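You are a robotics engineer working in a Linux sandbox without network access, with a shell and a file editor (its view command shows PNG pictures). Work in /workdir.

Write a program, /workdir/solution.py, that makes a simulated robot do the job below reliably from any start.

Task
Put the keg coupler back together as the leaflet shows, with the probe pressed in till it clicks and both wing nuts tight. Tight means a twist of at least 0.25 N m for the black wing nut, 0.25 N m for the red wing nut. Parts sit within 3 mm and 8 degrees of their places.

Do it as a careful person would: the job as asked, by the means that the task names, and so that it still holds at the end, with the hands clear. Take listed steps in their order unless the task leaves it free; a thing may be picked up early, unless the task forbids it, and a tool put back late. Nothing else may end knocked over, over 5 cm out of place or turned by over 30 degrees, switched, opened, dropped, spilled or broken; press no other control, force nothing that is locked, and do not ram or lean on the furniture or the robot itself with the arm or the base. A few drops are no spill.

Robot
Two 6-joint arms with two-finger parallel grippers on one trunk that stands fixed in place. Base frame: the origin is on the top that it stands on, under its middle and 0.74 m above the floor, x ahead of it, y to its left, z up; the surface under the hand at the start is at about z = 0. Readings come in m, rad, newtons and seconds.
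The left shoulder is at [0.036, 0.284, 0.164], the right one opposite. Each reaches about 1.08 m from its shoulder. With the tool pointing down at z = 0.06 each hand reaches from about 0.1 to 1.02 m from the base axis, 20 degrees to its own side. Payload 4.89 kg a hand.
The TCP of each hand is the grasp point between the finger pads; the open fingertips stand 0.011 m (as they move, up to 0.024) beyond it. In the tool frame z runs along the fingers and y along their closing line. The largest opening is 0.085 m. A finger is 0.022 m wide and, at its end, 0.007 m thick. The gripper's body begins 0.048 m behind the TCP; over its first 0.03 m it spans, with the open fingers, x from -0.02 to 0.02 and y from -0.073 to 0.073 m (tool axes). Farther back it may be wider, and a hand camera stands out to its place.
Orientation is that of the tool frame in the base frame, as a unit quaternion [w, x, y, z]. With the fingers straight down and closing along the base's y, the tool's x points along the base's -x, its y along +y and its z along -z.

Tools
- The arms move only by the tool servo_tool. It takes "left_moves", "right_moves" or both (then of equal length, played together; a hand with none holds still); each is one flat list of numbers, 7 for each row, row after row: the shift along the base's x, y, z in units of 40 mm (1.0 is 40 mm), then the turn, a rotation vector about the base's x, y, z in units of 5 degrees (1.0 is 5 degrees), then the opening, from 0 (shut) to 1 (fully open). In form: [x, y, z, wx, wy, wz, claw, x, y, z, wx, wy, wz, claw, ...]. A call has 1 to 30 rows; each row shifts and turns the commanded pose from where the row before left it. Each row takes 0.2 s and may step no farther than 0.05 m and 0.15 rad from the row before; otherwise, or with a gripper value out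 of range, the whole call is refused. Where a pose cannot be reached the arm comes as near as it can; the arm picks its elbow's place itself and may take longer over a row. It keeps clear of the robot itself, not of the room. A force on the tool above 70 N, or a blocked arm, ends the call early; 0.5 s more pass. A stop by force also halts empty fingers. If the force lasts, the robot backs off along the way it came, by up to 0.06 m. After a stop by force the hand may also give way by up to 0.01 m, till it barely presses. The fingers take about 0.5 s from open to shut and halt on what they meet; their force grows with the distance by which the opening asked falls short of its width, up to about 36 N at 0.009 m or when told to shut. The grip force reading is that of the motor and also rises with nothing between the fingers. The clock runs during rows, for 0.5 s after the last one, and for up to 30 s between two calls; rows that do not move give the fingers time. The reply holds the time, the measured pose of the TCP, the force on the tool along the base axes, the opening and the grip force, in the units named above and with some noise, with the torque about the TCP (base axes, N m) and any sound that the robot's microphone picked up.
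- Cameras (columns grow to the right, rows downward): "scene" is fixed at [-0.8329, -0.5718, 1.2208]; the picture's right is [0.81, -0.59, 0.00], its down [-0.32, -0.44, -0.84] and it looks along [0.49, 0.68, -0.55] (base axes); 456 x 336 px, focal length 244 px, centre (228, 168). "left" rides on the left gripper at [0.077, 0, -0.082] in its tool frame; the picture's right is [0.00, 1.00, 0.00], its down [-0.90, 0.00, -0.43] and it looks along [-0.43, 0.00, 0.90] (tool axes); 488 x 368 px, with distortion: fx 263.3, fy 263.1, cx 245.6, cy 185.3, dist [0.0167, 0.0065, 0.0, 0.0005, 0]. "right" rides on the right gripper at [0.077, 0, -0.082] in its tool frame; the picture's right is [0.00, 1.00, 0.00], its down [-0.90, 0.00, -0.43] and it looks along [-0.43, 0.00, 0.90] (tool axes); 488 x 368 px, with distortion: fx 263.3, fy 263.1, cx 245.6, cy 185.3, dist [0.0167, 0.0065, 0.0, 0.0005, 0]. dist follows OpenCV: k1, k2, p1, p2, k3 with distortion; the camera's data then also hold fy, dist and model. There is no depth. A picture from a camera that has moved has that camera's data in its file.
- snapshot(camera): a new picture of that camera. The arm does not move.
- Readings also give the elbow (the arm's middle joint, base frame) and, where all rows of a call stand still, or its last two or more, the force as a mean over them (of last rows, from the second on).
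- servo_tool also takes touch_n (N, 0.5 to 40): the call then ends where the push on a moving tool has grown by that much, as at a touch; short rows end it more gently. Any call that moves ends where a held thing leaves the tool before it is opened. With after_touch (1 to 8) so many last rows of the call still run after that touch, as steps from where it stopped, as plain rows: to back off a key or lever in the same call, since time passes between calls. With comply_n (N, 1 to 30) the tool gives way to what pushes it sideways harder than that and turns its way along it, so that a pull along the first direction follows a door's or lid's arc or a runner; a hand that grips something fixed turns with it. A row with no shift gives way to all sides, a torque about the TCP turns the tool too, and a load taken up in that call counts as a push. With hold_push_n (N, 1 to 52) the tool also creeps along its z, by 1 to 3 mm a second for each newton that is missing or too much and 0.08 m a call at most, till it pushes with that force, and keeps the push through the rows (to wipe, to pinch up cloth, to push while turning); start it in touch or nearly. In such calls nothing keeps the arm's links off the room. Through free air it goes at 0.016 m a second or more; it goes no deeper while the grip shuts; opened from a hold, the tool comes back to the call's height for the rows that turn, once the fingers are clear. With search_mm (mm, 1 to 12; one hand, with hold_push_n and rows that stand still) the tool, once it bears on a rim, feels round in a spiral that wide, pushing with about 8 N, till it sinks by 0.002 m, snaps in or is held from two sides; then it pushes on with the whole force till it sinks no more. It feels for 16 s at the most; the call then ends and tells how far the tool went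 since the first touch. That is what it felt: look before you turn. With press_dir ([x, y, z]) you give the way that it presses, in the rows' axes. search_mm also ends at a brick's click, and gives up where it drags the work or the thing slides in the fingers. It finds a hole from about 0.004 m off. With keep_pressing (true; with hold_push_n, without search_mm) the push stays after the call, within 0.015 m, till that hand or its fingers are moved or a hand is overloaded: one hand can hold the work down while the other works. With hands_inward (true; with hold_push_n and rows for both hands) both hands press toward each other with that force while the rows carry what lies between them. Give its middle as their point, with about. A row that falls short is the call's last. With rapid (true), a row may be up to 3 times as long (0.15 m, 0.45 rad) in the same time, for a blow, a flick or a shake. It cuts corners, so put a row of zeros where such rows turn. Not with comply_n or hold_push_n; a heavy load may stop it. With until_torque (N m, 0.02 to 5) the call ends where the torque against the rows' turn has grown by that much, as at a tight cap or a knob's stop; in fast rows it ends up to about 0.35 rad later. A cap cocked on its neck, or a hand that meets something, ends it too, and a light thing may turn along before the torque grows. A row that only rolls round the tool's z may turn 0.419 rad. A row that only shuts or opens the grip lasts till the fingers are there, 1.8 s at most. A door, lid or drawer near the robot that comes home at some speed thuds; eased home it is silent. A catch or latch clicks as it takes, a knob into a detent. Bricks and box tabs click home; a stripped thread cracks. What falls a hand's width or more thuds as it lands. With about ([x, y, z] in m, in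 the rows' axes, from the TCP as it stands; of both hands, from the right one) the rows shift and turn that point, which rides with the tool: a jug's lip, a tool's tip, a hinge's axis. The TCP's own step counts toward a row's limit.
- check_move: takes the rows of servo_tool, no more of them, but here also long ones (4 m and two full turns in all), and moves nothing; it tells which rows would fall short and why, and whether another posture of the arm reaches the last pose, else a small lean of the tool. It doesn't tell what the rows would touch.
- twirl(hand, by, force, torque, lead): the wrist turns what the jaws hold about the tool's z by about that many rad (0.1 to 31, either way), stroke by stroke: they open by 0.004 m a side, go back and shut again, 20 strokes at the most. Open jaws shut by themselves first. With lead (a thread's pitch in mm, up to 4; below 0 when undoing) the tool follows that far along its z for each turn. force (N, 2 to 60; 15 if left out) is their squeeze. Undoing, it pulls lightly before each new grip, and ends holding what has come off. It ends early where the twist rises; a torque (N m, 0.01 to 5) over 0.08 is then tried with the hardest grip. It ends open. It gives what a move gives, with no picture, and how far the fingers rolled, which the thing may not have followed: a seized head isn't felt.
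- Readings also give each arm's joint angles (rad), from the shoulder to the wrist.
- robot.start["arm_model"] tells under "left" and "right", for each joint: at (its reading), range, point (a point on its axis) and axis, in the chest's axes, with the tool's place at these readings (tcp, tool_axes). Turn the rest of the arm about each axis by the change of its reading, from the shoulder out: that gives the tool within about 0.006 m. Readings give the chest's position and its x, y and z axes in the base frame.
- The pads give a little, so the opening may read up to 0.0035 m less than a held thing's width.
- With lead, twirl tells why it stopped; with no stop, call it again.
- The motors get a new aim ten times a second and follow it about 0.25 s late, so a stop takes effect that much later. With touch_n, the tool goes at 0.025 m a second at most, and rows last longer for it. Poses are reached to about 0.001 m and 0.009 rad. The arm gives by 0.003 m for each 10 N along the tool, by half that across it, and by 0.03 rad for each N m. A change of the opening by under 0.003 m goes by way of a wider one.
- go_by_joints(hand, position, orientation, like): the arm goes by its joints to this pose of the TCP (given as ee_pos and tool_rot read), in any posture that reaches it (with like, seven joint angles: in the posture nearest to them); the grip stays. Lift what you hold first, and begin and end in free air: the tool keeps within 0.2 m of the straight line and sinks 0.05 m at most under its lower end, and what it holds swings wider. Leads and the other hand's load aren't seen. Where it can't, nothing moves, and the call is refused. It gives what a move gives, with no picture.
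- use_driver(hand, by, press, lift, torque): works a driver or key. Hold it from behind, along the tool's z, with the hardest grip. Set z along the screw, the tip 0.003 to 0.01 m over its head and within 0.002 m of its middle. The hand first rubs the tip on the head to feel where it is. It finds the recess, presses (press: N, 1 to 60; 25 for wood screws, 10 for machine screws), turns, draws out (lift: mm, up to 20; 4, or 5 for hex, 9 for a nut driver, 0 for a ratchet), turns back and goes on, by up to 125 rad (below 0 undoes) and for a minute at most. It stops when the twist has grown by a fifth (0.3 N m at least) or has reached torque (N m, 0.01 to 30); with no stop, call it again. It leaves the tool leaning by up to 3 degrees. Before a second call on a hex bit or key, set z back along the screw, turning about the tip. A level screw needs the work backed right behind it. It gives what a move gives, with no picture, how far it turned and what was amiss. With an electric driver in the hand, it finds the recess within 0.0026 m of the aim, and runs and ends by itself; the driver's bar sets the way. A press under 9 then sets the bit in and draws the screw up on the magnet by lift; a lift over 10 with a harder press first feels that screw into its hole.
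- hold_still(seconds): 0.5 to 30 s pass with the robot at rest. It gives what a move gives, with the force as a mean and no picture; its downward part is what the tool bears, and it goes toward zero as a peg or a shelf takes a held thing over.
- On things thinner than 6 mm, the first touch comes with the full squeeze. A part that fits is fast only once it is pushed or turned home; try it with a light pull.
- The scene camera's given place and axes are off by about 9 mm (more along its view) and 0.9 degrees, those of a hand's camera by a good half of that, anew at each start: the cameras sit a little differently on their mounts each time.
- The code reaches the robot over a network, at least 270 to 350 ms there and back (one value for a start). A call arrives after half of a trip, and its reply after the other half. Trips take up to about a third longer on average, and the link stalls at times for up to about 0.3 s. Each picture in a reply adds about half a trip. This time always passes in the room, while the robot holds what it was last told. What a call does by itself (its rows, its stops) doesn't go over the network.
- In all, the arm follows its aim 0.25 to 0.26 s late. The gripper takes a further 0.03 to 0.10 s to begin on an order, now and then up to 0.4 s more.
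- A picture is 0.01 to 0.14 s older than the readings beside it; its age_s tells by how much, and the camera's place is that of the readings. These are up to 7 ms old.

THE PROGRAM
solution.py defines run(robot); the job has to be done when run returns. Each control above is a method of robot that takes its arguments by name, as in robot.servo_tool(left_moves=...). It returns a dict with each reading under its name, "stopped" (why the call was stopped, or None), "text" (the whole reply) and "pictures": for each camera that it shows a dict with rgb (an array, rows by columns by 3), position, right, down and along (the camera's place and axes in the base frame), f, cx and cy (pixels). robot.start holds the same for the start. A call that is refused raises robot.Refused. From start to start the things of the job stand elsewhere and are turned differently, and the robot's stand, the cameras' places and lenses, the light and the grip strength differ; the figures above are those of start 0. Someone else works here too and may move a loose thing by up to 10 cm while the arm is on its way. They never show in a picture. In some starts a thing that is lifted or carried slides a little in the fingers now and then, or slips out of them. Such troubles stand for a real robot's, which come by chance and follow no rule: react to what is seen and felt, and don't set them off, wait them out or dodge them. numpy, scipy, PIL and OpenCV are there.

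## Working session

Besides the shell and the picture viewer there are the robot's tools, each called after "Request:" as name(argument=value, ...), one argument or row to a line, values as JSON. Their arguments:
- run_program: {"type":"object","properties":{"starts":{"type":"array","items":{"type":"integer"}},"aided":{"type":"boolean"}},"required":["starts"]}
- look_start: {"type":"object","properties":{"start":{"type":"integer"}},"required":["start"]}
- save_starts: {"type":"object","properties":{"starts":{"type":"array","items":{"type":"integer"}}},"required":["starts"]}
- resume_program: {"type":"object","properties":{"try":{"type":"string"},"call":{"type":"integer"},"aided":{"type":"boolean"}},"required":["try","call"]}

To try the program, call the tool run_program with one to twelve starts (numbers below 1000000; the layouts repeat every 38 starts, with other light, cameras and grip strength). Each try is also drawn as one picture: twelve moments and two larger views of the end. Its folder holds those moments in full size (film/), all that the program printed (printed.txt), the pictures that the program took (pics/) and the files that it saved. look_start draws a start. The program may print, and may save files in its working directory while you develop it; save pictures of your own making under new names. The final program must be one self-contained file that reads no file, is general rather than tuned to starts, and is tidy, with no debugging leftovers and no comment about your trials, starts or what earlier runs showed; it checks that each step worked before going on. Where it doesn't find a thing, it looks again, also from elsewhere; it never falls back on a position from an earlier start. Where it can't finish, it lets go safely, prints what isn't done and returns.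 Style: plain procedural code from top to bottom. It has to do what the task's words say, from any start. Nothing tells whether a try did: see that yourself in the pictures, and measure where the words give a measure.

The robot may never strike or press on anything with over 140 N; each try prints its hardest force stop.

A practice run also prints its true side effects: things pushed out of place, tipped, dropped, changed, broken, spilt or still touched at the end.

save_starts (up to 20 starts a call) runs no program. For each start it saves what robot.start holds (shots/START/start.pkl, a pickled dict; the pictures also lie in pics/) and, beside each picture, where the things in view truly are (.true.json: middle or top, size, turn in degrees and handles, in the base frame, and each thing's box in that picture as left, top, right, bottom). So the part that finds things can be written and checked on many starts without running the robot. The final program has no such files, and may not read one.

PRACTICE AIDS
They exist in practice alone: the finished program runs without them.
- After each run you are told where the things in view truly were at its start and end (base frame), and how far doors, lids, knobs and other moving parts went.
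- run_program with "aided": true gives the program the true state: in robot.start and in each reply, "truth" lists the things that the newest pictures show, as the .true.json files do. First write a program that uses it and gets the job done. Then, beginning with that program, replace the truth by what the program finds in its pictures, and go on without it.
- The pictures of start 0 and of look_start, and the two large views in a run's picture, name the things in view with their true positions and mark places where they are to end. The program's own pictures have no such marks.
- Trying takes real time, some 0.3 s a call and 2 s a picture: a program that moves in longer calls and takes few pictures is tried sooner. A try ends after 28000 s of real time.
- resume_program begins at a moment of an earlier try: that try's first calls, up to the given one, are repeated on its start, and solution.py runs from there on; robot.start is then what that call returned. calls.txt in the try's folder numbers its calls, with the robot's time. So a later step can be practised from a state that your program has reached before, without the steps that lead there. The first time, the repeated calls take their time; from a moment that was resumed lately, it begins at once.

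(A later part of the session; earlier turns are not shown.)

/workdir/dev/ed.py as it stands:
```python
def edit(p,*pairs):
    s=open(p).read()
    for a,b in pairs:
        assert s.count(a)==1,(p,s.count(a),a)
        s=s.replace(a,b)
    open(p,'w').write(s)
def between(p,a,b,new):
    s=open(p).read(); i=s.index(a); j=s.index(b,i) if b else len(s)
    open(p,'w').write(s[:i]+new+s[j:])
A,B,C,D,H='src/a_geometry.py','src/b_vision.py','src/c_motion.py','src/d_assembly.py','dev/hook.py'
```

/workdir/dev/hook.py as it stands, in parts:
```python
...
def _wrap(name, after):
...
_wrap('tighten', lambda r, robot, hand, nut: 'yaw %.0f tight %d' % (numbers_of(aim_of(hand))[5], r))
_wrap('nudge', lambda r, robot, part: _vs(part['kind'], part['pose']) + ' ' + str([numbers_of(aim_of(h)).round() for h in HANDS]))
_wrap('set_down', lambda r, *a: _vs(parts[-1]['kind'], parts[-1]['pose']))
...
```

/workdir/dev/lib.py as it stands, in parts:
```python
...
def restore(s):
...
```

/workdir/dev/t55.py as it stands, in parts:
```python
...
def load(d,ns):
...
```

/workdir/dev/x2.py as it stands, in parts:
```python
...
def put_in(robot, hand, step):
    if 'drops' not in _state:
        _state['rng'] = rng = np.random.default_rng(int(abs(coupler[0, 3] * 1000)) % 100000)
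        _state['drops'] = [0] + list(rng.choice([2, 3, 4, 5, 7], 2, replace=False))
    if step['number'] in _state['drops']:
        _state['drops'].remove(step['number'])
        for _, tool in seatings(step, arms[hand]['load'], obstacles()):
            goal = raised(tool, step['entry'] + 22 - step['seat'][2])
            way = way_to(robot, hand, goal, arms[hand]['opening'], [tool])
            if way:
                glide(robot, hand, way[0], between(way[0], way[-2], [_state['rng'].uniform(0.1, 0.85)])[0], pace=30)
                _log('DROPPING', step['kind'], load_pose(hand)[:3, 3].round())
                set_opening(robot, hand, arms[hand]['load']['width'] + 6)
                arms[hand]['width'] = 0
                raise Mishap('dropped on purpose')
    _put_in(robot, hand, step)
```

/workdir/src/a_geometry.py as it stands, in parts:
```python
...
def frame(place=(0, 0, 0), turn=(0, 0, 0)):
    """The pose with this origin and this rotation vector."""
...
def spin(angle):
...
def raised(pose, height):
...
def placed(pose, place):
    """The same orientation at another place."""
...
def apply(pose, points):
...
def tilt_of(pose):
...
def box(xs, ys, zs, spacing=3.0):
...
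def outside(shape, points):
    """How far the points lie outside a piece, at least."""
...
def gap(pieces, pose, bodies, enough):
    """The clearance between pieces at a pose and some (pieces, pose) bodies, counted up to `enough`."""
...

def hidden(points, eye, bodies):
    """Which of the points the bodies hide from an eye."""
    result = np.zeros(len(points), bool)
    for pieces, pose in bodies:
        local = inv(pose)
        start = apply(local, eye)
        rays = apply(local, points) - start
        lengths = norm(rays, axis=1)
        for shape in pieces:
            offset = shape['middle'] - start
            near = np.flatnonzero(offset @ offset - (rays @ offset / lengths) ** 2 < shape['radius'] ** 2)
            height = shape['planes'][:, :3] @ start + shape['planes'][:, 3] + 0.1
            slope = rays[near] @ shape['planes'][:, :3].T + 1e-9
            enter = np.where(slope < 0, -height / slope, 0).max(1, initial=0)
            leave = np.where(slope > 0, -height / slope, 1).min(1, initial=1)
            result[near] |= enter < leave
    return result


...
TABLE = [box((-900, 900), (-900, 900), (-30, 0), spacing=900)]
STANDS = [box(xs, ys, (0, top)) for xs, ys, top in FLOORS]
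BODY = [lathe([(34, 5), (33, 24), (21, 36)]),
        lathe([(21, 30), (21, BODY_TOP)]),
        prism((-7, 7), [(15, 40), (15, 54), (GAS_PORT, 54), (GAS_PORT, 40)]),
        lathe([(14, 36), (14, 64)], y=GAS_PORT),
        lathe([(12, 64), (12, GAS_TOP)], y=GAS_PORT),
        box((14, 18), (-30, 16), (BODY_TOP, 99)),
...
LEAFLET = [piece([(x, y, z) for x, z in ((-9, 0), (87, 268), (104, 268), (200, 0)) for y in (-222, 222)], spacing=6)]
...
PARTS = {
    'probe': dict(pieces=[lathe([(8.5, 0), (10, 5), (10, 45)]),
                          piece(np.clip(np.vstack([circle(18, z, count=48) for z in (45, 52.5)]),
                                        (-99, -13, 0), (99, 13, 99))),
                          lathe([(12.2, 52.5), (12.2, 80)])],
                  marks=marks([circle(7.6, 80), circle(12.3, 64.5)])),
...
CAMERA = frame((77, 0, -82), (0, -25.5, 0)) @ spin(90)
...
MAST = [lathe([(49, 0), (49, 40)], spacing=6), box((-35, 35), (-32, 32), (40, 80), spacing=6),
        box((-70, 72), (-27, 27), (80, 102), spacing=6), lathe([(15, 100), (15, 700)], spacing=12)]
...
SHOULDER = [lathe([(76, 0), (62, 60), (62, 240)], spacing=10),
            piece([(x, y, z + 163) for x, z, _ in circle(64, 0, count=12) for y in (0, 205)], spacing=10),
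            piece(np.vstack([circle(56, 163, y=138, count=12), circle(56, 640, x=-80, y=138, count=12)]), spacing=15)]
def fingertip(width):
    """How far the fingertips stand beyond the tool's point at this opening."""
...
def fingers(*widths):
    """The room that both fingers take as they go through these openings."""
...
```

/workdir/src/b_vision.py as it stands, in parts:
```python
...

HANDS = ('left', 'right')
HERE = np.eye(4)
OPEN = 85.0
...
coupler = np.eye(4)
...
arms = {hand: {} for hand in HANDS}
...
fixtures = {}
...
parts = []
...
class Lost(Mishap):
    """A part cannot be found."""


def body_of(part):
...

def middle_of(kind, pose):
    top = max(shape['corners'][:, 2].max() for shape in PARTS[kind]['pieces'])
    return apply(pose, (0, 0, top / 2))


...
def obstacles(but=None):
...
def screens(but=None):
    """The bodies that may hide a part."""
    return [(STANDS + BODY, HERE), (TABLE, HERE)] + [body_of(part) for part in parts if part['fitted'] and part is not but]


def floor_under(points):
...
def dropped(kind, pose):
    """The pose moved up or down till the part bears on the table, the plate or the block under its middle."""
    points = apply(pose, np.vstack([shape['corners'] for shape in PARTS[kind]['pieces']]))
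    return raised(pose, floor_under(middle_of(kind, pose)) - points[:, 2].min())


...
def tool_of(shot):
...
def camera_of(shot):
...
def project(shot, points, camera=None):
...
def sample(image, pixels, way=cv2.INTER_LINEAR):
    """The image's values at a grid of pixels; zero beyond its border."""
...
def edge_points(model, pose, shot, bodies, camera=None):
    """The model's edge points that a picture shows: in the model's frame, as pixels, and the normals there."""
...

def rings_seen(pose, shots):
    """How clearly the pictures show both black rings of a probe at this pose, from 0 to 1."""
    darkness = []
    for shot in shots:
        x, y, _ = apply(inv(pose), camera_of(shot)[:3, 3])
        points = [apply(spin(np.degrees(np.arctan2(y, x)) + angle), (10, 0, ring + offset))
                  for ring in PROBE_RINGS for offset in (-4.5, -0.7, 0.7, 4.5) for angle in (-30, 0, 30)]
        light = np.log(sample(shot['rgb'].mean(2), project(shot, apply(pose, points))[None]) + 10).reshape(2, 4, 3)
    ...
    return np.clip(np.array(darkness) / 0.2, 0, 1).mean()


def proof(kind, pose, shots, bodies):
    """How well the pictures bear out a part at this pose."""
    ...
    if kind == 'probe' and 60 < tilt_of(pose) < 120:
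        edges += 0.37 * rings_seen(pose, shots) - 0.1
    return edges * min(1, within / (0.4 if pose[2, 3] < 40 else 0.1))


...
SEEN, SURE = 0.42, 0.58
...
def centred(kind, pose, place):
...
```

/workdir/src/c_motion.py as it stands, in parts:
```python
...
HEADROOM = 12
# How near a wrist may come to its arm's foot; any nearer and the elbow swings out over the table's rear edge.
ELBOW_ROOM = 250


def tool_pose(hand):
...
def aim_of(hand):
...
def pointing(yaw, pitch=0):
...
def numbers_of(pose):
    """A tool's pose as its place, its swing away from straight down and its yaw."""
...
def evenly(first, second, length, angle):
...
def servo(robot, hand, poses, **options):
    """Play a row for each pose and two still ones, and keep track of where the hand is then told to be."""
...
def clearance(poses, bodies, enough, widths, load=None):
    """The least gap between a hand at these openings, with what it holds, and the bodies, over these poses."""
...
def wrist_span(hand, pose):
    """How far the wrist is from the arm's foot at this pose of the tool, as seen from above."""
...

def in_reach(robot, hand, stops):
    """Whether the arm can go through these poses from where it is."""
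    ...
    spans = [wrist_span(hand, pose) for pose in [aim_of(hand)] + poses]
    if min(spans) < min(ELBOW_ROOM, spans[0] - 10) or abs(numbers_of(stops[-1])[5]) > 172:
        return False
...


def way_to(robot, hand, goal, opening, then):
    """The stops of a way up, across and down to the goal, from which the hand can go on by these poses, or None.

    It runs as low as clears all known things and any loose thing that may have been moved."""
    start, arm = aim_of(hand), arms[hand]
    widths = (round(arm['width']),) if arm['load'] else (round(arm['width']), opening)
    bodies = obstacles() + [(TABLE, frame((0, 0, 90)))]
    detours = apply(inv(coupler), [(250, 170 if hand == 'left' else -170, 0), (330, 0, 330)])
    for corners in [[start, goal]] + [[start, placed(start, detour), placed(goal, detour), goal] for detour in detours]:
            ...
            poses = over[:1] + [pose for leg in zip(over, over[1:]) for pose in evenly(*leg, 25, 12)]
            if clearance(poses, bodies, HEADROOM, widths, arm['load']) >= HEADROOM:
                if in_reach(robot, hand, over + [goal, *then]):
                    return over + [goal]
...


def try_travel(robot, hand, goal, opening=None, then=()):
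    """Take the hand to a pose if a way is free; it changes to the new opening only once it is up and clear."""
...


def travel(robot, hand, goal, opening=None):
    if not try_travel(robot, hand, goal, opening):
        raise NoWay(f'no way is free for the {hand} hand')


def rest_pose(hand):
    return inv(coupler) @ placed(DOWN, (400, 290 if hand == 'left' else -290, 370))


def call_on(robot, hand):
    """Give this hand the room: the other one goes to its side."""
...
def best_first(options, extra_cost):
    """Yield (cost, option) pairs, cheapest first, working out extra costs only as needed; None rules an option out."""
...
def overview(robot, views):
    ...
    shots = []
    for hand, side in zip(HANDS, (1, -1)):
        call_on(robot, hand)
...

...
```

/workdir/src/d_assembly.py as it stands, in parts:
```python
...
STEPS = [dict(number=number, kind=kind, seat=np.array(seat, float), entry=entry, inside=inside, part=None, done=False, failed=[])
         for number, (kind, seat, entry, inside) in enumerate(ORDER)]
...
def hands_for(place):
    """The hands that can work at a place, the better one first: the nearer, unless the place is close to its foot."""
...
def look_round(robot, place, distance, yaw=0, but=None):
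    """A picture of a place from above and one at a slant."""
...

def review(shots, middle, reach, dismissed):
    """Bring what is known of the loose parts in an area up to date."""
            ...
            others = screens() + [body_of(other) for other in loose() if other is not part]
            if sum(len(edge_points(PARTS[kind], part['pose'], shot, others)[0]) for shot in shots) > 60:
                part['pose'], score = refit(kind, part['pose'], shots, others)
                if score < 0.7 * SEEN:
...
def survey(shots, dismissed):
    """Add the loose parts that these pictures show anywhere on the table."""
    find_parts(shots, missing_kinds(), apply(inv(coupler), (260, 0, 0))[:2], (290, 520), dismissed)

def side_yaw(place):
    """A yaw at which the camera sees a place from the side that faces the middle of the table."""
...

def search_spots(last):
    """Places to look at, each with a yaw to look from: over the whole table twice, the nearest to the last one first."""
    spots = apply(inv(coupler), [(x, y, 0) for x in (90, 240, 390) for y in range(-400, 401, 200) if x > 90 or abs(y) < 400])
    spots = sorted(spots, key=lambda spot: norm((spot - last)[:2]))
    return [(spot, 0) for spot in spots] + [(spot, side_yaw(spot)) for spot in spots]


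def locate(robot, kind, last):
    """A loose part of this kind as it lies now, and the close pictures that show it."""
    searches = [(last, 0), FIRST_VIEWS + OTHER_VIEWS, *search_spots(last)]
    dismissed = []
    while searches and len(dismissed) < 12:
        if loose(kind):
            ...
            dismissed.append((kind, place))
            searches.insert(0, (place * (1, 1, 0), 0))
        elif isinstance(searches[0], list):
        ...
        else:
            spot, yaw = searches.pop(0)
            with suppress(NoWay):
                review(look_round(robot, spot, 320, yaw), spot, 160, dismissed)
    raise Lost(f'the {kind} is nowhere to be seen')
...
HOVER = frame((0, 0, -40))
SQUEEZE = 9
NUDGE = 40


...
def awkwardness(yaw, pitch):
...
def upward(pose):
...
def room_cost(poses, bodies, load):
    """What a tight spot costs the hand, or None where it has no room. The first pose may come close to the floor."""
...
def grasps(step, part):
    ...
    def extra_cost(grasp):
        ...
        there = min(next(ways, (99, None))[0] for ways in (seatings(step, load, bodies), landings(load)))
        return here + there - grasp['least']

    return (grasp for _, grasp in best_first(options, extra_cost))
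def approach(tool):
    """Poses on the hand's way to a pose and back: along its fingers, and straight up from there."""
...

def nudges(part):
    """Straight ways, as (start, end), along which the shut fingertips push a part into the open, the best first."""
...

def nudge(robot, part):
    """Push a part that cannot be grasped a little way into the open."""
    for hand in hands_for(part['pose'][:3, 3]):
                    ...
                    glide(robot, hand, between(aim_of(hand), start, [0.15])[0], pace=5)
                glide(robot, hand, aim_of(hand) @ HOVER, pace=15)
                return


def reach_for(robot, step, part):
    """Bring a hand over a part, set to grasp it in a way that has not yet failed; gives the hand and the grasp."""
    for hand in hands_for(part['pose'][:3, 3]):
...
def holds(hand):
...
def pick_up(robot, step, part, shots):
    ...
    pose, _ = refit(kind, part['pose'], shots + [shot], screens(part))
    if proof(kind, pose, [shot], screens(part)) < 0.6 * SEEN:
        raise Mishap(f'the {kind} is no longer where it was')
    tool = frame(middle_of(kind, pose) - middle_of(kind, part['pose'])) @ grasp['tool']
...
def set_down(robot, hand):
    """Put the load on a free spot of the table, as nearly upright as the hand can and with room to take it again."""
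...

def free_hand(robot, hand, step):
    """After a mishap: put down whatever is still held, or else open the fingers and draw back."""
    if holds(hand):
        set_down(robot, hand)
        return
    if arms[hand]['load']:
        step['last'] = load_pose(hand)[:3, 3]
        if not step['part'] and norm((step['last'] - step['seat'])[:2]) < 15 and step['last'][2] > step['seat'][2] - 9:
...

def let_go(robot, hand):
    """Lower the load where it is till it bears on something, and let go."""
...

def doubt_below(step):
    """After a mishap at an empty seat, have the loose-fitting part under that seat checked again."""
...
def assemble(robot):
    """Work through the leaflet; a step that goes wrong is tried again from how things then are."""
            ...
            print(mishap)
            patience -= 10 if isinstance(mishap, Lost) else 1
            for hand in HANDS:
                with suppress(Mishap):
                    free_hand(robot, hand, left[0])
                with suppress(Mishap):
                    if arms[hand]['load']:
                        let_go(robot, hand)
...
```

```bash
cd /workdir && cat > /tmp/e.py <<'E'
exec(open('dev/ed.py').read())
between(D,'def nudges(part):','def nudge(robot, part):','''def openness(place, walls):
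    """How far the upright line over a place keeps from some bodies."""
    line = place + np.outer(range(0, 100, 8), (0, 0, 1))
    return min(outside(shape, apply(inv(pose), line)).min() for pieces, pose in walls for shape in pieces)


def shoves(part):
    """Useful ways to push a part, as (cost, heading, length, height): into the open, or a nut off its rim."""
    pieces, pose = body_of(part)
    if part['kind'].endswith('nut') and 60 < tilt_of(pose) < 120:
        return [(0, np.degrees(np.arctan2(-pose[1, 2], -pose[0, 2])), 30, 24)]
    bodies = obstacles(part)
    walls = [(BODY, HERE)] + [body for body in bodies if body is not fixtures['table'] and body is not fixtures['station']]
    middle = middle_of(part['kind'], pose)
    ways = []
    for heading, length in itertools.product(range(0, 360, 20), (40, 25, 12)):
        way = spin(heading)[:3, 0]
        room = min(openness(middle + length * way, walls), 60)
        if (room > min(openness(middle, walls) + 3, 45)
                and all(gap(pieces, frame(far * way + (0, 0, 2.5)) @ pose, bodies, 0) > -1 for far in range(length, 0, -5))):
            x, y, _ = apply(coupler, middle + length * way)
            ways.append((np.hypot(x - 280, abs(y) - 180) / 25 - room / 3, heading, length, 2.5))
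    return ways


def nudges(part):
    """Straight ways, as (start, end), along which the shut fingertips make a useful push, the best first."""
    pieces, pose = body_of(part)
    bodies = obstacles(part)
    outline = apply(pose, np.vstack([shape['points'] for shape in pieces]))
    tips = box((-11, 11), (-11, 11), (fingertip(0) - 6, fingertip(0)))['corners']
    options = []
    for cost, heading, length, height in shoves(part):
        way, across, up = spin(heading)[:3, :3].T
        left, right = (outline @ across).min(), (outline @ across).max()
        for share in (0.5, 0.15, 0.85):
            side = left + share * (right - left)
            rear = (outline[abs(outline @ across - side) < 14] @ way).min()
            for yaw, pitch in itertools.product(range(-165, 166, 15), (0, -15, 15, -30, 30, 45, 58)):
                turned = apply(pointing(yaw, pitch), tips)
                low = turned[turned[:, 2] < turned[:, 2].min() + 9]
                place = ((rear - 4 - (low @ way).max()) * way + (side - low.mean(0) @ across) * across
                         + (outline[:, 2].min() + height - low[:, 2].min()) * up)
                start = placed(pointing(yaw, pitch), place)
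                options.append((cost + awkwardness(yaw, pitch) / 2 + 6 * abs(share - 0.5), (start, frame((length + 4) * way) @ start)))

    def extra_cost(push):
        if (clearance(push, bodies, 1.5, (0,)) < 1.5 or clearance(evenly(*push, 8, 8), bodies, 1.5, (0,)) < 1.5
                or clearance(approach(push[0]), [body_of(part)], 1, (0,)) < 1):
            return None
        costs = [room_cost(approach(tool), bodies, dict(width=0, opening=0)) for tool in push]
        return None if None in costs else sum(costs)

    return (push for _, push in best_first(options, extra_cost))


''')
edit(D,("NUDGE = 40\n",""),
('''    """Push a part that cannot be grasped a little way into the open."""''','''    """Give a part that cannot be grasped a little push."""'''),
('''                glide(robot, hand, aim_of(hand) @ HOVER, pace=15)
                return


def reach_for''','''                glide(robot, hand, aim_of(hand) @ HOVER, pace=15)
                return
    raise Lost(f'the {part["kind"]} lies where no finger gets at it')


def reach_for'''),
('''    if proof(kind, pose, [shot], screens(part)) < 0.6 * SEEN:
        raise''','''    if in_view(part, [shot], screens(part)) and proof(kind, pose, [shot], screens(part)) < 0.6 * SEEN:
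        step['failed'].append((hand, grasp['turn']))
        raise'''),
('''            if sum(len(edge_points(PARTS[kind], part['pose'], shot, others)[0]) for shot in shots) > 60:
''','''            if in_view(part, shots, others):
'''),
('''def review(shots, middle''','''def in_view(part, shots, bodies):
    """Whether the pictures would show enough of a part to tell if it is there."""
    return np.mean([len(edge_points(PARTS[part['kind']], part['pose'], shot, bodies)[0]) for shot in shots]) > (30 if len(shots) > 1 else 20)


def review(shots, middle'''),
('''        return here + there - grasp['least']
''','''        blind = hidden(middle_of(kind, pose)[None], (tool @ HOVER @ CAMERA)[:3, 3], bodies)[0]
        return here + there + 3 * blind - grasp['least']
'''),
("(290, 520), dismissed)","(330, 540), dismissed)"),("apply(inv(coupler), (260, 0, 0))[:2]","apply(inv(coupler), (290, 0, 0))[:2]"),
("patience -= 10 if","patience -= 12 if"),
('''                with suppress(Mishap):
                    if arms[hand]['load']:
                        let_go(robot, hand)
''',''),
('''    if holds(hand):
        set_down(robot, hand)
        return
    if arms[hand]['load']:
''','''    for put_away in (set_down, let_go):
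        with suppress(Mishap):
            if holds(hand):
                put_away(robot, hand)
                return
    if arms[hand]['load']:
'''),
)
between(D,'def search_spots(last):','def locate(','''def search_spots(last):
    """Places to look at, each with a distance and a yaw: round the coupler's foot, then over the whole table twice."""
    def nearest_first(spots):
        return sorted(spots, key=lambda spot: norm((spot - last)[:2]))

    close = nearest_first(np.array([(x, y, 0) for x in (-45, 45) for y in (-75, 45)]))
    wide = apply(inv(coupler), [(x, y, 0) for x in (90, 240, 390, 540) for y in range(-400, 401, 200) if x > 90 or abs(y) < 400])
    wide = nearest_first(spot for spot in wide if openness(spot, [fixtures['leaflet']]) > 30)
    return [(spot, 220, 0) for spot in close] + [(spot, 320, 0) for spot in wide] + [(spot, 320, side_yaw(spot)) for spot in wide]


''')
edit(D,("searches = [(last, 0), FIRST","searches = [(last, 320, 0), FIRST"),
("searches.insert(0, (place * (1, 1, 0), 0))","searches.insert(0, (place * (1, 1, 0), 320, 0))"),
('''            spot, yaw = searches.pop(0)
            with suppress(NoWay):
                review(look_round(robot, spot, 320, yaw), spot, 160, dismissed)''','''            spot, distance, yaw = searches.pop(0)
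            with suppress(NoWay):
                review(look_round(robot, spot, distance, yaw), spot, distance / 2, dismissed)'''))
s=open(D).read()
i=s.index('def let_go('); j=s.index('def doubt_below('); f=s[i:j]; s=s[:i]+s[j:]; s=s.replace('def free_hand(',f+'def free_hand(')
i=s.index('def openness('); j=s.index('def shoves('); f=s[i:j]; s=s[:i]+s[j:]; open(D,'w').write(s)
edit(A,('def hidden(points',f+'def hidden(points'))
edit(B,('''    return [(STANDS + BODY, HERE), (TABLE, HERE)] + [body_of(part) for part in parts if part['fitted'] and part is not but]
''','''    fitted = [body_of(part) for part in parts if part['fitted'] and part is not but]
    return [(STANDS + BODY, HERE), (TABLE, HERE), (MAST, inv(coupler))] + fitted
'''),
('''    """A part cannot be found."""''','''    """A part cannot be found or got at."""'''),
("rings_seen(pose, shots) - 0.1","rings_seen(pose, shots, bodies) - 0.1"))
between(B,'def rings_seen(','def proof(','''def rings_seen(pose, shots, bodies):
    """How clearly the pictures with a free view show both black rings of a probe at this pose, from 0 to 1."""
    darkness = []
    for shot in shots:
        eye = camera_of(shot)[:3, 3]
        x, y, _ = apply(inv(pose), eye)
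        points = apply(pose, [apply(spin(np.degrees(np.arctan2(y, x)) + angle), (10, 0, ring + offset))
                              for ring in PROBE_RINGS for offset in (-4.5, -0.7, 0.7, 4.5) for angle in (-30, 0, 30)])
        if not hidden(points, eye, [(fingers(shot['width']), tool_of(shot)), *bodies]).any():
            light = np.log(sample(shot['rgb'].mean(2), project(shot, points)[None]) + 10).reshape(2, 4, 3)
            darkness.append(np.median(light[:, ::3].min(1) - light[:, 1:3].min(1), axis=1).min())
    return np.clip(np.array(darkness) / 0.2, 0, 1).sum() / max(len(darkness), 1)


''')
E
python /tmp/e.py; python dev/t55.py 2>&1 | head -4
cat > dev/t56.py <<'E'
exec(open('dev/lib.py').read())
s=pickle.load(open('runs/%s/s020.pkl'%sys.argv[1],'rb')); restore(s); print(fixtures['leaflet'][1][:3,3],coupler[:2,3]); fixtures['leaflet']=LEAFLET,fixtures['leaflet'][1]
class R:
    class Refused(Exception): pass
    def check_move(self,**k): return dict(text='every row is in reach')
def glide(robot,hand,*stops,pace=0): arms[hand]['aim']=arms[hand]['reading']=coupler@stops[-1]
def set_opening(robot,hand,o): arms[hand].update(opening=o,width=o)
def feel(robot,hand,goal,*a,**k): glide(robot,hand,goal); out.append('n%s'%numbers_of(goal)[3:].round()); return dict(stopped=None)
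robot=R()
for kind,si,tilt,head,xy in eval(sys.argv[2]):
    parts[:]=[dict(kind=s['kind'],pose=placed(spin(90 if s['kind']=='probe' else 0),s['seat']),fitted=True) for s in STEPS[:si]]
    pose=dropped(kind,centred(kind,spin(head)@frame(turn=(0,tilt,0))@spin(90 if kind=='probe' else 60 if 'nut' in kind and tilt==90 else 0),np.array((*xy,0.))))
    part=dict(kind=kind,pose=pose,fitted=False); parts.append(part); t=time.time(); step=STEPS[si]; out=[]
    for h in HANDS: arms[h].update(load=None); glide(robot,h,rest_pose(h))
    for k in range(4):
        try:
            hand,g=reach_for(robot,step,part); out.append('GRASP %s(%d,%d)'%(hand[0],*g['turn'])); break
        except NoWay as e: out.append(str(middle_of(kind,part['pose'])[:2].round()))
        except Lost: out.append('LOST'); break
        if 'nut' in kind and tilt==90: break
    print(kind,tilt,head,xy,'%ds'%(time.time()-t),*out,flush=True)
E
(python dev/t56.py 031_start11 "[('tailpiece',6,101,180,(3.5,41)),('valve',5,70,0,(0,48)),('ball',1,0,0,(0,45)),('ball',1,0,0,(0,-55)),('retainer',2,0,0,(0,70)),('black nut',4,90,40,(150,-200))]" > /tmp/o1 &
python dev/t56.py 031_start15 "[('probe',0,86,54,(28,-61)),('probe',0,86,64,(-2,-84)),('probe',0,86,0,(0,-85)),('probe',0,0,0,(30,-90)),('black nut',4,0,0,(0,-90)),('tailpiece',3,101,90,(0,-100))]" > /tmp/o2; wait; cat /tmp/o1 /tmp/o2)
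```

```text
(17, 18) ['look_at', 'look_round', 'locate', 'g'] [array([ -49., -141.,  322.]), array([-216.,  -45.,  230.])]
29 [(2, array([ 44., -48.,  19.]), np.float64(0.21)), (7, array([ 14., -82.,  14.]), np.float64(0.2)), (13, array([ 26., -68.,  73.]), np.float64(0.28))] [0.28 0.24 0.23 0.23 0.22 0.22 0.21 0.21 0.2 ] 6.3
  at truth 0.47 [ 28. -60.  18.] 86 4.7
(19, 20) ['overview', 'locate', 'g', 'do_step'] [array([-67., 367., 433.]), array([-102.,  196.,  435.])]
[195.19395624  -1.40534926   0.        ] [265.21717525  89.94446673]
tailpiece 101 180 (3.5, 41) 10s LOST
valve 70 0 (0, 48) 15s LOST
ball 0 0 (0, 45) 29s LOST
ball 0 0 (0, -55) 27s LOST
retainer 0 0 (0, 70) 45s LOST
black nut 90 40 (150, -200) 1s n[  8. -13.  30.] n[  8. -13.  30.] [ 124. -222.]
[166.94205914 -20.99594838   0.        ] [315.33674564 -59.73619082]
probe 86 54 (28, -61) 11s LOST
probe 86 64 (-2, -84) 4s n[-12. -43. 165.] n[-12. -43. 165.] [  12. -109.] LOST
probe 86 0 (0, -85) 10s n[ 0. 15.  0.] n[ 0. 15.  0.] [-29. -85.] LOST
probe 0 0 (30, -90) 0s GRASP r(0,0)
black nut 0 0 (0, -90) 15s n[ 0. 15.  0.] n[ 0. 15.  0.] [-16. -90.] GRASP r(0,-36)
tailpiece 101 90 (0, -100) 18s n[ 45.   0. -90.] n[ 45.   0. -90.] [-15. -95.] LOST
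```

```bash
cd /workdir && cp src/d_assembly.py dev/d_push.py && cat > /tmp/e.py <<'E'
exec(open('dev/ed.py').read())
between(D,'def shoves(part):','def reach_for(','''def useful_shifts(part):
    """(cost, shift) pairs that would bring a part into the open, or tip a nut off its rim."""
    pieces, pose = body_of(part)
    if part['kind'].endswith('nut') and 60 < tilt_of(pose) < 120:
        return [(0, -30 * pose[:3, 2] * (1, 1, 0))]
    bodies = obstacles(part)
    walls = [(BODY, HERE)] + [body for body in bodies if body is not fixtures['table'] and body is not fixtures['station']]
    middle = middle_of(part['kind'], pose)
    shifts = []
    for heading, length in itertools.product(range(0, 360, 20), (45, 25, 12)):
        way = spin(heading)[:3, 0]
        room = min(openness(middle + length * way, walls), 60)
        if (room > min(openness(middle, walls) + 3, 45)
                and all(gap(pieces, frame(far * way + (0, 0, 3)) @ pose, bodies, 0) > -1.5 for far in range(length, 0, -5))):
            x, y, _ = apply(coupler, middle + length * way)
            shifts.append((np.hypot(x - 280, abs(y) - 180) / 25 - room / 3, length * way))
    return shifts


def drags(part):
    """Straight ways, as (start, end), along which the shut fingertips can drag a part by its top, the best first."""
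    pieces, pose = body_of(part)
    bodies, shifts = obstacles(part), useful_shifts(part)
    options = []
    for share in (1, 0.2, 1.8):
        line = apply(pose, share * middle_of(part['kind'], HERE)) + np.outer(range(80), (0, 0, 1))
        top = line[np.min([outside(shape, apply(inv(pose), line)) for shape in pieces], axis=0) < 0][-1]
        for yaw, pitch in itertools.product(range(-165, 166, 15), (0, -15, 15, -30, 30, 45, 58)):
            start = placed(pointing(yaw, pitch), top) @ frame((10 * np.sign(pitch), 0, -fingertip(0)))
            if clearance([start], bodies, 1.5, (0,)) >= 1.5:
                options += [(cost + awkwardness(yaw, pitch) / 2 + abs(share - 1), (start, frame(shift) @ start))
                            for cost, shift in shifts]

    def extra_cost(drag):
        if clearance(evenly(*drag, 8, 8), bodies, 1.5, (0,)) < 1.5:
            return None
        costs = [room_cost(approach(tool), bodies, dict(width=0, opening=0)) for tool in drag]
        return None if None in costs else sum(costs)

    return (drag for _, drag in best_first(options, extra_cost))


def drag_out(robot, part):
    """Drag a part that cannot be grasped a little way."""
    for hand in hands_for(part['pose'][:3, 3]):
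        call_on(robot, hand)
        refused = set()
        for start, end in drags(part):
            turn = tuple(numbers_of(start)[3:].round())
            if turn not in refused and try_travel(robot, hand, raised(start, 6) @ HOVER, 0, then=[start, end]):
                if not feel(robot, hand, raised(start, 6), 3, step=4)['stopped']:
                    feel(robot, hand, raised(start, -6), 2, step=1)
                servo(robot, hand, evenly(aim_of(hand), aim_of(hand) @ inv(start) @ end, 3, 2), hold_push_n=3, press_dir=[0, 0, -1])
                part['pose'] = frame((end - start)[:3, 3] / 2) @ part['pose']
                glide(robot, hand, raised(end, 6), raised(end, 6) @ HOVER, pace=15)
                return
            refused.add(turn)
    raise Lost(f'the {part["kind"]} lies where no finger gets at it')


''')
edit(D,("    nudge(robot, part)\n","    drag_out(robot, part)\n"))
edit(H,("_wrap('nudge',","_wrap('drag_out',"))
edit('dev/t56.py',("out.append('n%s'%numbers_of(goal)[3:].round()); return dict(stopped=None)","return dict(stopped=None)\ndef servo(robot,hand,poses,**k): out.append('%s%s'%(hand[0],numbers_of(poses[-1])[3:].round())); part['pose']=frame((poses[-1]-aim_of(hand))[:3,3]/2)@part['pose']"))
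E
python /tmp/e.py
(python dev/t56.py 031_start11 "[('tailpiece',6,101,180,(3.5,41)),('valve',5,70,0,(0,48)),('ball',1,0,0,(0,45)),('ball',1,0,0,(0,-55)),('retainer',2,0,0,(0,70)),('black nut',4,90,40,(150,-200))]" > /tmp/o1 &
python dev/t56.py 031_start15 "[('probe',0,86,54,(28,-61)),('probe',0,86,64,(-2,-84)),('probe',0,86,0,(0,-85)),('probe',0,0,0,(30,-90)),('black nut',4,0,0,(0,-90)),('tailpiece',3,101,90,(0,-100))]" > /tmp/o2; wait; cat /tmp/o1 /tmp/o2)
```

```text
[195.19395624  -1.40534926   0.        ] [265.21717525  89.94446673]
tailpiece 101 180 (3.5, 41) 1s LOST
valve 70 0 (0, 48) 1s LOST
ball 0 0 (0, 45) 15s LOST
ball 0 0 (0, -55) 18s l[-15. -56. 165.] [-42. -40.] GRASP l(0,0)
retainer 0 0 (0, 70) 14s LOST
[166.94205914 -20.99594838   0.        ] [315.33674564 -59.73619082]
probe 86 54 (28, -61) 2s r[ 0. -0.  0.] [ 62. -90.] GRASP r(54,35)
probe 86 64 (-2, -84) 3s LOST
probe 86 0 (0, -85) 2s r[  0. -30.   0.] [-45. -85.] GRASP r(0,-15)
probe 0 0 (30, -90) 0s GRASP r(0,0)Traceback (most recent call last):
  File "/workdir/dev/t56.py", line 18, in <module>
    hand,g=reach_for(robot,step,part); out.append('GRASP %s(%d,%d)'%(hand[0],*g['turn'])); break
           ~~~~~~~~~^^^^^^^^^^^^^^^^^
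  File "<string>", line 322, in reach_for
  File "<string>", line 297, in drag_out
  File "<string>", line 276, in drags
IndexError: index -1 is out of bounds for axis 0 with size 0
Traceback (most recent call last):
  File "/workdir/dev/t56.py", line 18, in <module>
    hand,g=reach_for(robot,step,part); out.append('GRASP %s(%d,%d)'%(hand[0],*g['turn'])); break
           ~~~~~~~~~^^^^^^^^^^^^^^^^^
  File "<string>", line 322, in reach_for
  File "<string>", line 297, in drag_out
  File "<string>", line 276, in drags
IndexError: index -1 is out of bounds for axis 0 with size 0
```

```bash
cd /workdir && cat > /tmp/e.py <<'E'
exec(open('dev/ed.py').read())
edit(D,('''    for share in (1, 0.2, 1.8):
        line = apply(pose, share * middle_of(part['kind'], HERE)) + np.outer(range(80), (0, 0, 1))
        top = line[np.min([outside(shape, apply(inv(pose), line)) for shape in pieces], axis=0) < 0][-1]
        for yaw, pitch in itertools.product(range(-165, 166, 15), (0, -15, 15, -30, 30, 45, 58)):
''','''    for share in (1, 0.2, 1.8):
        line = apply(pose, share * middle_of(part['kind'], HERE)) + np.outer(range(80), (0, 0, 1))
        within = line[np.min([outside(shape, apply(inv(pose), line)) for shape in pieces], axis=0) < 0]
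        for top, yaw, pitch in itertools.product(within[-1:], range(-165, 166, 15), (0, -15, 15, -30, 30, 45, 58)):
'''),
('''    shifts = []
    for heading''','''    lift = (0, 0, 6 if floor_under(corners_of(part['kind'], pose)).any() else 3)
    shifts = []
    for heading'''),("frame(far * way + (0, 0, 3))","frame(far * way + lift)"))
edit(B,('''def middle_of(kind, pose):
    top = max(shape['corners'][:, 2].max() for shape in PARTS[kind]['pieces'])
    return apply(pose, (0, 0, top / 2))
''','''def corners_of(kind, pose):
    return apply(pose, np.vstack([shape['corners'] for shape in PARTS[kind]['pieces']]))


def middle_of(kind, pose):
    top = max(shape['corners'][:, 2].max() for shape in PARTS[kind]['pieces'])
    return apply(pose, (0, 0, top / 2))
'''),('''    points = apply(pose, np.vstack([shape['corners'] for shape in PARTS[kind]['pieces']]))
    return raised(pose, floor_under(middle_of(kind, pose)) - points[:, 2].min())''','''    return raised(pose, floor_under(middle_of(kind, pose)) - corners_of(kind, pose)[:, 2].min())'''))
E
python /tmp/e.py
(python dev/t56.py 031_start11 "[('black nut',4,90,40,(150,-200)),('valve',5,70,90,(22,60)),('valve',5,70,200,(-22,60)),('tailpiece',6,101,100,(25,70)),('tailpiece',6,101,10,(0,95)),('retainer',2,73,0,(45,0)),('retainer',2,73,0,(-15,-50))]" > /tmp/o1 &
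python dev/t56.py 031_start15 "[('probe',0,86,64,(-2,-84)),('black nut',4,0,0,(0,-90)),('tailpiece',3,101,90,(0,-100)),('probe',0,86,90,(48,0)),('probe',0,86,90,(150,0)),('red nut',7,0,90,(146,0))]" > /tmp/o2; wait; cat /tmp/o1 /tmp/o2)
```

```text
[195.19395624  -1.40534926   0.        ] [265.21717525  89.94446673]
black nut 90 40 (150, -200) 2s r[ 0. -0.  0.] [ 127. -219.]
valve 70 90 (22, 60) 2s LOST
valve 70 200 (-22, 60) 0s GRASP l(19,-28)
tailpiece 101 100 (25, 70) 3s l[-50.  29.  60.] [67. 85.] GRASP l(-80,-36)
tailpiece 101 10 (0, 95) 3s l[-50.  29.  60.] [ 23. 134.] GRASP l(-170,-28)
retainer 73 0 (45, 0) 0s GRASP l(0,25)
retainer 73 0 (-15, -50) 4s l[-29. -50. 150.] [-60. -50.] GRASP l(0,0)
[166.94205914 -20.99594838   0.        ] [315.33674564 -59.73619082]
probe 86 64 (-2, -84) 6s LOST
black nut 0 0 (0, -90) 17s LOST
tailpiece 101 90 (0, -100) 5s r[ 56.  15. -75.] [ -45. -100.] r[ 0. -0.  0.] [ -79. -129.] GRASP r(-90,-36)
probe 86 90 (48, 0) 2s r[ 0. -0.  0.] [ 90. -15.] GRASP r(90,35)
probe 86 90 (150, 0) 2s r[-26. -15. -60.] [105.   0.] GRASP r(90,35)
red nut 0 90 (146, 0) 3s GRASP r(0,0)
```

```bash
cd /workdir; head -3 runs/031_start15/calls.txt | cut -c1-200; grep -n snapshot runs/031_start15/calls.txt | sed -n '17,19p' | cut -c1-150;  grep -n snapshot runs/031_start0/calls.txt | sed -n '43,45p' | cut -c1-150
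cat > dev/r1.py <<'E'
def go(robot):
    fixtures['leaflet'] = LEAFLET, frame((165, 35, 0), (0, 0, -4))
    STEPS[0]['last'] = np.array((-49, -145, 0.))
    for s in STEPS[1:]: s['done'] = True
    assemble(robot)
_CAP = 900
E
python dev/mkresume.py 031_start15 17 dev/r1.py; python -c "import solution"
```

```text
1 1.7 s servo_tool
2 3.8 s servo_tool
3 4.1 s check_move
84:84 161.1 s snapshot
97:97 185.4 s snapshot
101:101 191.0 s snapshot
261:261 489.2 s snapshot
276:276 517.2 s snapshot
278:278 518.9 s snapshot
```

Request:
resume_program(
  try="031_start15",
  call=97,
  aided=true,
)

```text
start 15: the program ran to its end; ended at 609 s after 125 calls; force stops 0; side effects: none; picture: runs/032_start15/film.png
truly, at the start (base frame, m): check ball middle [0.4, -0.219, 0.006], turned -108.0 degrees; brass tailpiece middle [0.195, -0.243, 0.018], turned 79.0 degrees; brass tailpiece middle [0.288, 0.23, 0.018], turned -95.0 degrees; black wing nut middle [0.139, -0.125, 0.012], turned -56.0 degrees; red wing nut middle [0.378, -0.165, 0.012], turned -8.0 degrees; leaflet middle [0.576, -0.031, 0.133], turned -94.0 degrees; spirit level middle [0.85, -0.05, 0.046], turned 90.0 degrees
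truly, at the end (base frame, m): check ball middle [0.4, -0.219, 0.006], turned -108.0 degrees; ball retainer middle [0.252, -0.222, 0.008], turned 91.0 degrees; brass tailpiece middle [0.195, -0.243, 0.018], turned 79.0 degrees; gas check valve middle [0.256, 0.148, 0.011], turned 99.0 degrees; brass tailpiece middle [0.288, 0.23, 0.018], turned -95.0 degrees; coupler probe middle [0.315, -0.06, 0.086], turned 90.0 degrees; black wing nut middle [0.139, -0.125, 0.012], turned -56.0 degrees; red wing nut middle [0.392, -0.184, 0.012], turned -41.0 degrees; leaflet middle [0.576, -0.031, 0.133], turned -94.0 degrees
no hand could get at the probe where it lay
no hand could get at the probe where it lay
no hand could get at the probe where it lay
the probe is no longer where it was
```

```bash
cd /workdir; cut -c1-230 runs/032_start15/log.txt
```

```text
 237 locate probe s3 0.64 mid [ 32.3 -63.6  18.7] T89 Y148 err [ 4.7 -3.3  1.7] true T82 Y144 known 8 real 290
 286 servo [2]  asked tcp [ 48.8 -34.9  53.7] F[ 0. -0.  1.] T-0.01 w0.1 []
 293 drag_out mid [ 53.5 -55.9  18.7] T89 Y148 err [25.9  4.4  1.7] true T82 Y144 [array([ 85., 349., 369.,  -0.,  -0.,  -0.]), array([ 92., -21., 101.,  -0.,   0.,  -0.])]
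 293 MISHAP in reach_for : no hand could get at the probe where it lay s3
 308 locate probe s5 0.72 mid [ 32.5 -59.5  16.9] T85 Y143 err [ 0.9 -0.2 -0.1] true T82 Y143 known 8 real 352
 349 servo [2]  asked tcp [ 52.1 -32.8  53.5] F[1. 0. 0.] T0.00 w0.0 []
 357 drag_out mid [ 53.7 -51.8  16.9] T85 Y143 err [22.   7.5 -0.1] true T82 Y143 [array([ 85., 349., 369.,  -0.,  -0.,  -0.]), array([ 94., -19., 102.,  -0.,   0.,   0.])]
 357 MISHAP in reach_for : no hand could get at the probe where it lay s5
 371 locate probe s7 0.80 mid [ 31.8 -58.1  21.9] T80 Y54 err [-1.8  1.2  4.9] true T82 Y142 known 8 real 444
 428 drag_out mid [ 53.  -50.4  21.9] T80 Y54 err [19.4  8.9  4.9] true T82 Y142 [array([ 85., 349., 369.,  -0.,  -0.,  -0.]), array([ 92., -17., 110.,   0.,  -0.,  -0.])]
 428 MISHAP in reach_for : no hand could get at the probe where it lay s7
 440 locate probe s9 0.71 mid [ 37.2 -61.8  17.6] T86 Y148 err [ 2.6 -1.5  0.6] true T82 Y143 known 8 real 511
 478 reach_for right yaw 58 pitch 45 open 31 held [ 3.5  0.  21.6]
 480 MISHAP in pick_up : the probe is no longer where it was s10
 502 locate probe s12 0.70 mid [ 34.4 -60.1  17.6] T86 Y142 err [-0.2  0.2  0.6] true T82 Y143 known 8 real 575
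 545 reach_for right yaw 52 pitch 35 open 31 held [ 7.  -0.  21.6]
 558 pick_up w24.4 g27 held [61.1 -0.  63.7]
 568 regard_load s14 0.55 held [61.3  0.3 65.7] yaw -0 mid [  2.4   1.2 151.9] T1 Y90 err [ 1.7  0.5 -1.1] true T5 Y90
 572 servo [3]  asked foot [-0.6 -0.  89.1] F[-0.  1. -2.] T-0.01 w24.4 []
 579 servo [6, 4, [0, 0, -1]] it sank and bears again, or is held from two sides foot [ 1.6 -0.  69.2] F[0. 0. 1.] T0.01 w24.4 []
 584 seen_on_seat s15 ok 0.53 foot 69.7 mid [  0.    0.  109.7] T0 Y90 err [ 1.3  0.3 -0.3] true T2 Y90
 605 servo [34]  asked tcp [  1.2  -0.1 123.9] F[1. 0. 3.] T0.01 w24.1 ['heard: snap']
 609 END real 660 8
```

```bash
cd /workdir && cat > /tmp/e.py <<'E'
exec(open('dev/ed.py').read())
between(D,'def drags(part):','def reach_for(','''def tops_of(part):
    """Places on top of a part: over its middle and near its ends."""
    pieces, pose = body_of(part)
    for share in (1, 0.2, 1.8):
        line = apply(pose, share * middle_of(part['kind'], HERE)) + np.outer(range(80), (0, 0, 1))
        yield from line[np.min([outside(shape, apply(inv(pose), line)) for shape in pieces], axis=0) < 0][-1:]


def nudges(part):
    """Straight ways, as (start, end), along which the shut fingertips push a part or else roll it, the best first."""
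    pieces, pose = body_of(part)
    bodies, tops = obstacles(part), list(tops_of(part))
    outline = apply(pose, np.vstack([shape['points'] for shape in pieces]))
    tips = box((-11, 11), (-11, 11), (fingertip(0) - 6, fingertip(0)))['corners']
    options = []
    for cost, shift, height in useful_shifts(part):
        way, up = shift / norm(shift), np.array((0, 0, 1))
        across = np.cross(up, way)
        sides = (outline @ across).min() + np.ptp(outline @ across) * np.array((0.5, 0.15, 0.85))
        rears = [(outline[abs(outline @ across - side) < 14] @ way).min() * way + side * across for side in sides]
        for yaw, pitch in itertools.product(range(-165, 166, 15), (0, -15, 15, -30, 30, 45, 58)):
            turn = pointing(yaw, pitch)
            low = apply(turn, tips)
            low = low[low[:, 2] < low[:, 2].min() + 9]
            front = ((low @ way).max() + 4) * way + (low @ across).mean() * across + low[:, 2].min() * up
            edge = apply(turn, (-10 * np.sign(pitch), 0, fingertip(0) - 1))
            places = [(2 * bool(k), rear + (outline[:, 2].min() + height) * up - front) for k, rear in enumerate(rears)]
            for extra, place in places + [(10, top - edge) for top in tops]:
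                options.append((cost + extra + awkwardness(yaw, pitch) / 2, (placed(turn, place), placed(turn, place + shift + 4 * way))))

    def extra_cost(nudge):
        if clearance(nudge, bodies, 1.5, (0,)) < 1.5 or clearance(evenly(*nudge, 8, 8), bodies, 1.5, (0,)) < 1.5:
            return None
        costs = [room_cost(approach(tool), bodies, dict(width=0, opening=0)) for tool in nudge]
        if None in costs or clearance(approach(raised(nudge[0], 6)), [body_of(part)], 1, (0,)) < 1:
            return None
        return sum(costs)

    return (nudge for _, nudge in best_first(options, extra_cost))


def nudge_out(robot, part):
    """Move a part that cannot be grasped a little way."""
    for hand in hands_for(part['pose'][:3, 3]):
        call_on(robot, hand)
        refused = set()
        for start, end in nudges(part):
            turn = tuple(numbers_of(start)[3:].round())
            if turn not in refused and try_travel(robot, hand, raised(start, 6) @ HOVER, 0, then=[start, end]):
                if not feel(robot, hand, raised(start, 6), 3, step=4)['stopped']:
                    feel(robot, hand, start, 3, step=1)
                    feel(robot, hand, end, 6, step=3)
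                    part['pose'] = frame((aim_of(hand) - start)[:3, 3] * (0.6, 0.6, 0)) @ part['pose']
                clear = raised(between(aim_of(hand), start, [0.15])[0], 6)
                glide(robot, hand, clear, clear @ HOVER, pace=15)
                return
            refused.add(turn)
    raise Lost(f'the {part["kind"]} lies where no finger gets at it')


''')
edit(D,("    drag_out(robot, part)\n","    nudge_out(robot, part)\n"),
('''    """(cost, shift) pairs that would bring a part into the open, or tip a nut off its rim."""''','''    """The shifts that bring a part into the open or tip a nut off its rim, each with its cost and the height to push at."""'''),
("return [(0, -30 * pose[:3, 2] * (1, 1, 0))]","return [(0, -30 * pose[:3, 2] * (1, 1, 0), 24)]"),
("room / 3, length * way))","room / 3, length * way, 2.5))"))
edit(H,("_wrap('drag_out',","_wrap('nudge_out',"))
s=open('dev/t56.py').read()
i=s.index('def feel'); j=s.index('robot=R()')
s=s[:i]+'''def feel(robot,hand,goal,*a,**k):
    if k['step']==3: out.append('%s%s z%.0f'%(hand[0],numbers_of(goal)[3:].round(),apply(goal,(0,0,24))[2])); part['pose']=frame((goal-aim_of(hand))[:3,3]*.3)@part['pose']
    glide(robot,hand,goal); return dict(stopped=None)
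'''+s[j:]
open('dev/t56.py','w').write(s)
E
python /tmp/e.py
(python dev/t56.py 031_start11 "[('black nut',4,90,40,(150,-200)),('valve',5,70,90,(22,60)),('ball',1,0,0,(0,-55)),('tailpiece',6,101,100,(25,70)),('tailpiece',6,101,10,(0,95)),('retainer',2,73,0,(-15,-50))]" > /tmp/o1 &
python dev/t56.py 031_start15 "[('probe',0,86,54,(28,-61)),('black nut',4,0,0,(0,-90)),('tailpiece',3,101,90,(0,-100)),('probe',0,86,90,(48,0)),('probe',0,86,90,(150,0))]" > /tmp/o2; wait; cat /tmp/o1 /tmp/o2)
```

```text
[195.19395624  -1.40534926   0.        ] [265.21717525  89.94446673]
black nut 90 40 (150, -200) 1s r[  8. -13.  30.] z27 [ 127. -220.]
valve 70 90 (22, 60) 11s l[-50.  29.  60.] z17 [ 14. 103.] GRASP l(90,15)
ball 0 0 (0, -55) 63s l[-15. -56. 165.] z24 [-25. -46.] [-25. -46.] [-25. -46.] [-25. -46.]
tailpiece 101 100 (25, 70) 12s l[-32.  32.  45.] z15 [ 17. 113.] GRASP l(-80,0)
tailpiece 101 10 (0, 95) 14s l[-32.  32.  45.] z15 [-34. 123.] GRASP r(-170,15)
retainer 73 0 (-15, -50) 7s l[-29. -50. 150.] z27 [-59. -50.] GRASP l(0,0)
[166.94205914 -20.99594838   0.        ] [315.33674564 -59.73619082]
probe 86 54 (28, -61) 5s r[ 0. -0.  0.] z31 [ 62. -89.] GRASP r(54,35)
black nut 0 0 (0, -90) 19s r[ 0. 15.  0.] z6 [-14. -90.] GRASP r(165,45)
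tailpiece 101 90 (0, -100) 23s r[ 45.   0. -90.] z10 [-14. -95.] r[-12. -43. 165.] z17 [ -47. -123.] GRASP l(-90,35)
probe 86 90 (48, 0) 3s r[ 0. 15.  0.] z11 [ 70. -38.] GRASP r(90,-15)
probe 86 90 (150, 0) 3s r[-21. -21. -45.] z31 [106.   0.] GRASP r(90,35)
```

```bash
cd /workdir && cat > dev/t57.py <<'E'
exec(open('dev/lib.py').read())
s=pickle.load(open('runs/031_start11/s020.pkl','rb')); restore(s); fixtures['leaflet']=LEAFLET,fixtures['leaflet'][1]
class R:
    class Refused(Exception): pass
    def check_move(self,**k): return dict(text='every row is in reach')
robot=R(); rng=np.random.default_rng(0); parts[:]=[]
bad=0;n=0
for k in range(3000):
    hand=HANDS[k%2]
    P=placed(pointing(rng.uniform(-170,170),rng.choice([0,-15,-36,25,45,58,66,-60])),apply(inv(coupler),(rng.uniform(40,560),rng.uniform(-450,450),rng.uniform(50,200))))
    fixtures.pop('other arm',None)
    other=HANDS[hand=='left']; fixtures['other arm'] = SHOULDER, inv(coupler) @ frame(arms[other]['foot']) @ np.diag((1, 1 if hand == 'left' else -1, 1, 1))
    if hand not in hands_for(P[:3,3]) or wrist_span(hand,P)<ELBOW_ROOM or clearance([P],obstacles(),3,(30,))<3 or room_cost(upward(P),obstacles(),dict(width=30,opening=30)) is None: continue
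    fixtures.pop('other arm',None)
    arms[hand].update(aim=coupler@P,reading=coupler@P,width=30,opening=30,load=None); n+=1
    if not way_to(robot,hand,rest_pose(hand),30,()):
        bad+=1; print(hand,numbers_of(coupler@P).round(),round(wrist_span(hand,P)),round(clearance([raised(P,250)],obstacles(),99,(30,))),flush=True)
    if n>=500: break
print(bad,n)
E
time python dev/t57.py
```

```text
left [112. 183. 173.  36.  -4.  83.] 379 6
right [ 135.  -71.  107.   12.  -57. -168.] 330 18
left [ 67. 297. 110.  34. -49.  35.] 292 99
left [175. 262. 107.  25. -54.  25.] 258 77
right [ 69. -66. 137.   0.  -0.   2.] 355 10
right [  55. -230.  192.  -33.  -50.  -34.] 355 75
6 500
real	0m11.145s
user	0m11.094s
sys	0m0.228s
```

```bash
cd /workdir && cat > /tmp/e.py <<'E'
exec(open('dev/ed.py').read())
edit(C,("def in_reach(robot, hand, stops):","def in_reach(robot, hand, stops, elbow_room):"),
("min(ELBOW_ROOM, spans[0] - 10)","min(elbow_room, spans[0] - 10)"),
("def way_to(robot, hand, goal, opening, then):","def way_to(robot, hand, goal, opening, then, headroom, elbow_room):"),
("[(250, 170 if hand == 'left' else -170, 0), (330, 0, 330)])","[(250, side * 170, 0), (330, 0, 330), (400, side * 200, 0)])"),
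("    start, arm = aim_of(hand), arms[hand]\n    widths","    start, arm, side = aim_of(hand), arms[hand], SIDES[hand]\n    widths"),
("if clearance(poses, bodies, HEADROOM, widths, arm['load']) >= HEADROOM:","if clearance(poses, bodies, headroom, widths, arm['load']) >= headroom:"),
("over + [goal, *then]):","over + [goal, *then], elbow_room):"),
("def try_travel(robot, hand, goal, opening=None, then=()):","def try_travel(robot, hand, goal, opening=None, then=(), margins=(HEADROOM, ELBOW_ROOM)):"),
("way_to(robot, hand, goal, opening, then)\n    if way and","way_to(robot, hand, goal, opening, then, *margins)\n    if way and"),
('''    if not try_travel(robot, hand, goal, opening):
''','''    """Take the hand to a pose that it has to get to, by a tight way if there is no other."""
    if not (try_travel(robot, hand, goal, opening) or try_travel(robot, hand, goal, opening, margins=TIGHT_MARGINS)):
'''),
("ELBOW_ROOM = 250\n","ELBOW_ROOM = 250\nTIGHT_MARGINS = 4, 215\n"),
("(400, 290 if hand == 'left' else -290, 370)","(400, 290 * SIDES[hand], 370)"),
("np.diag((1, 1 if hand == 'left' else -1, 1, 1))","np.diag((1, SIDES[hand], 1, 1))"),
("for hand, side in zip(HANDS, (1, -1)):","for hand, side in SIDES.items():"),
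)
edit(B,("HANDS = ('left', 'right')\n","SIDES = {'left': 1, 'right': -1}\nHANDS = tuple(SIDES)\n"))
edit('dev/t57.py',("rest_pose(hand),30,()):","rest_pose(hand),30,(),12,250) and not way_to(robot,hand,rest_pose(hand),30,(),4,215):"),("n>=500","n>=1000"),("range(3000)","range(6000)"))
edit('dev/x2.py',("arms[hand]['opening'], [tool])","arms[hand]['opening'], [tool], HEADROOM, ELBOW_ROOM)"))
E
python /tmp/e.py; python dev/t57.py; python dev/t56.py 031_start11 "[('ball',1,0,0,(0,-55))]"
cat > dev/r1.py <<'E'
def go(robot):
    fixtures['leaflet'] = LEAFLET, frame((175, 122, 0), (0, 0, -5))
    STEPS[4]['last'] = np.array((46, -70, 0.))
    for s in STEPS[5:]: s['done'] = True
    global screw_down, check_seat
    screw_down = check_seat = lambda *a: None
    assemble(robot)
_CAP = 1100
E
python dev/mkresume.py 031_start0 43 dev/r1.py; python -c "import solution"
```

```text
left [ 79. 125. 161. -11. -57. 169.] 314 56
right [132.  98.  73. -10. -59.  -9.] 568 36
left [ 113. -158.   70.  -22.  -56.  -21.] 522 21
left [  52.  221.  151.   44.  -37. -130.] 383 16
4 1000
[195.19395624  -1.40534926   0.        ] [265.21717525  89.94446673]
ball 0 0 (0, -55) 49s l[-15. -56. 165.] z24 [-25. -46.] l[-12. -43. 165.] z15 [-66. -31.] GRASP l(-15,0)
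```

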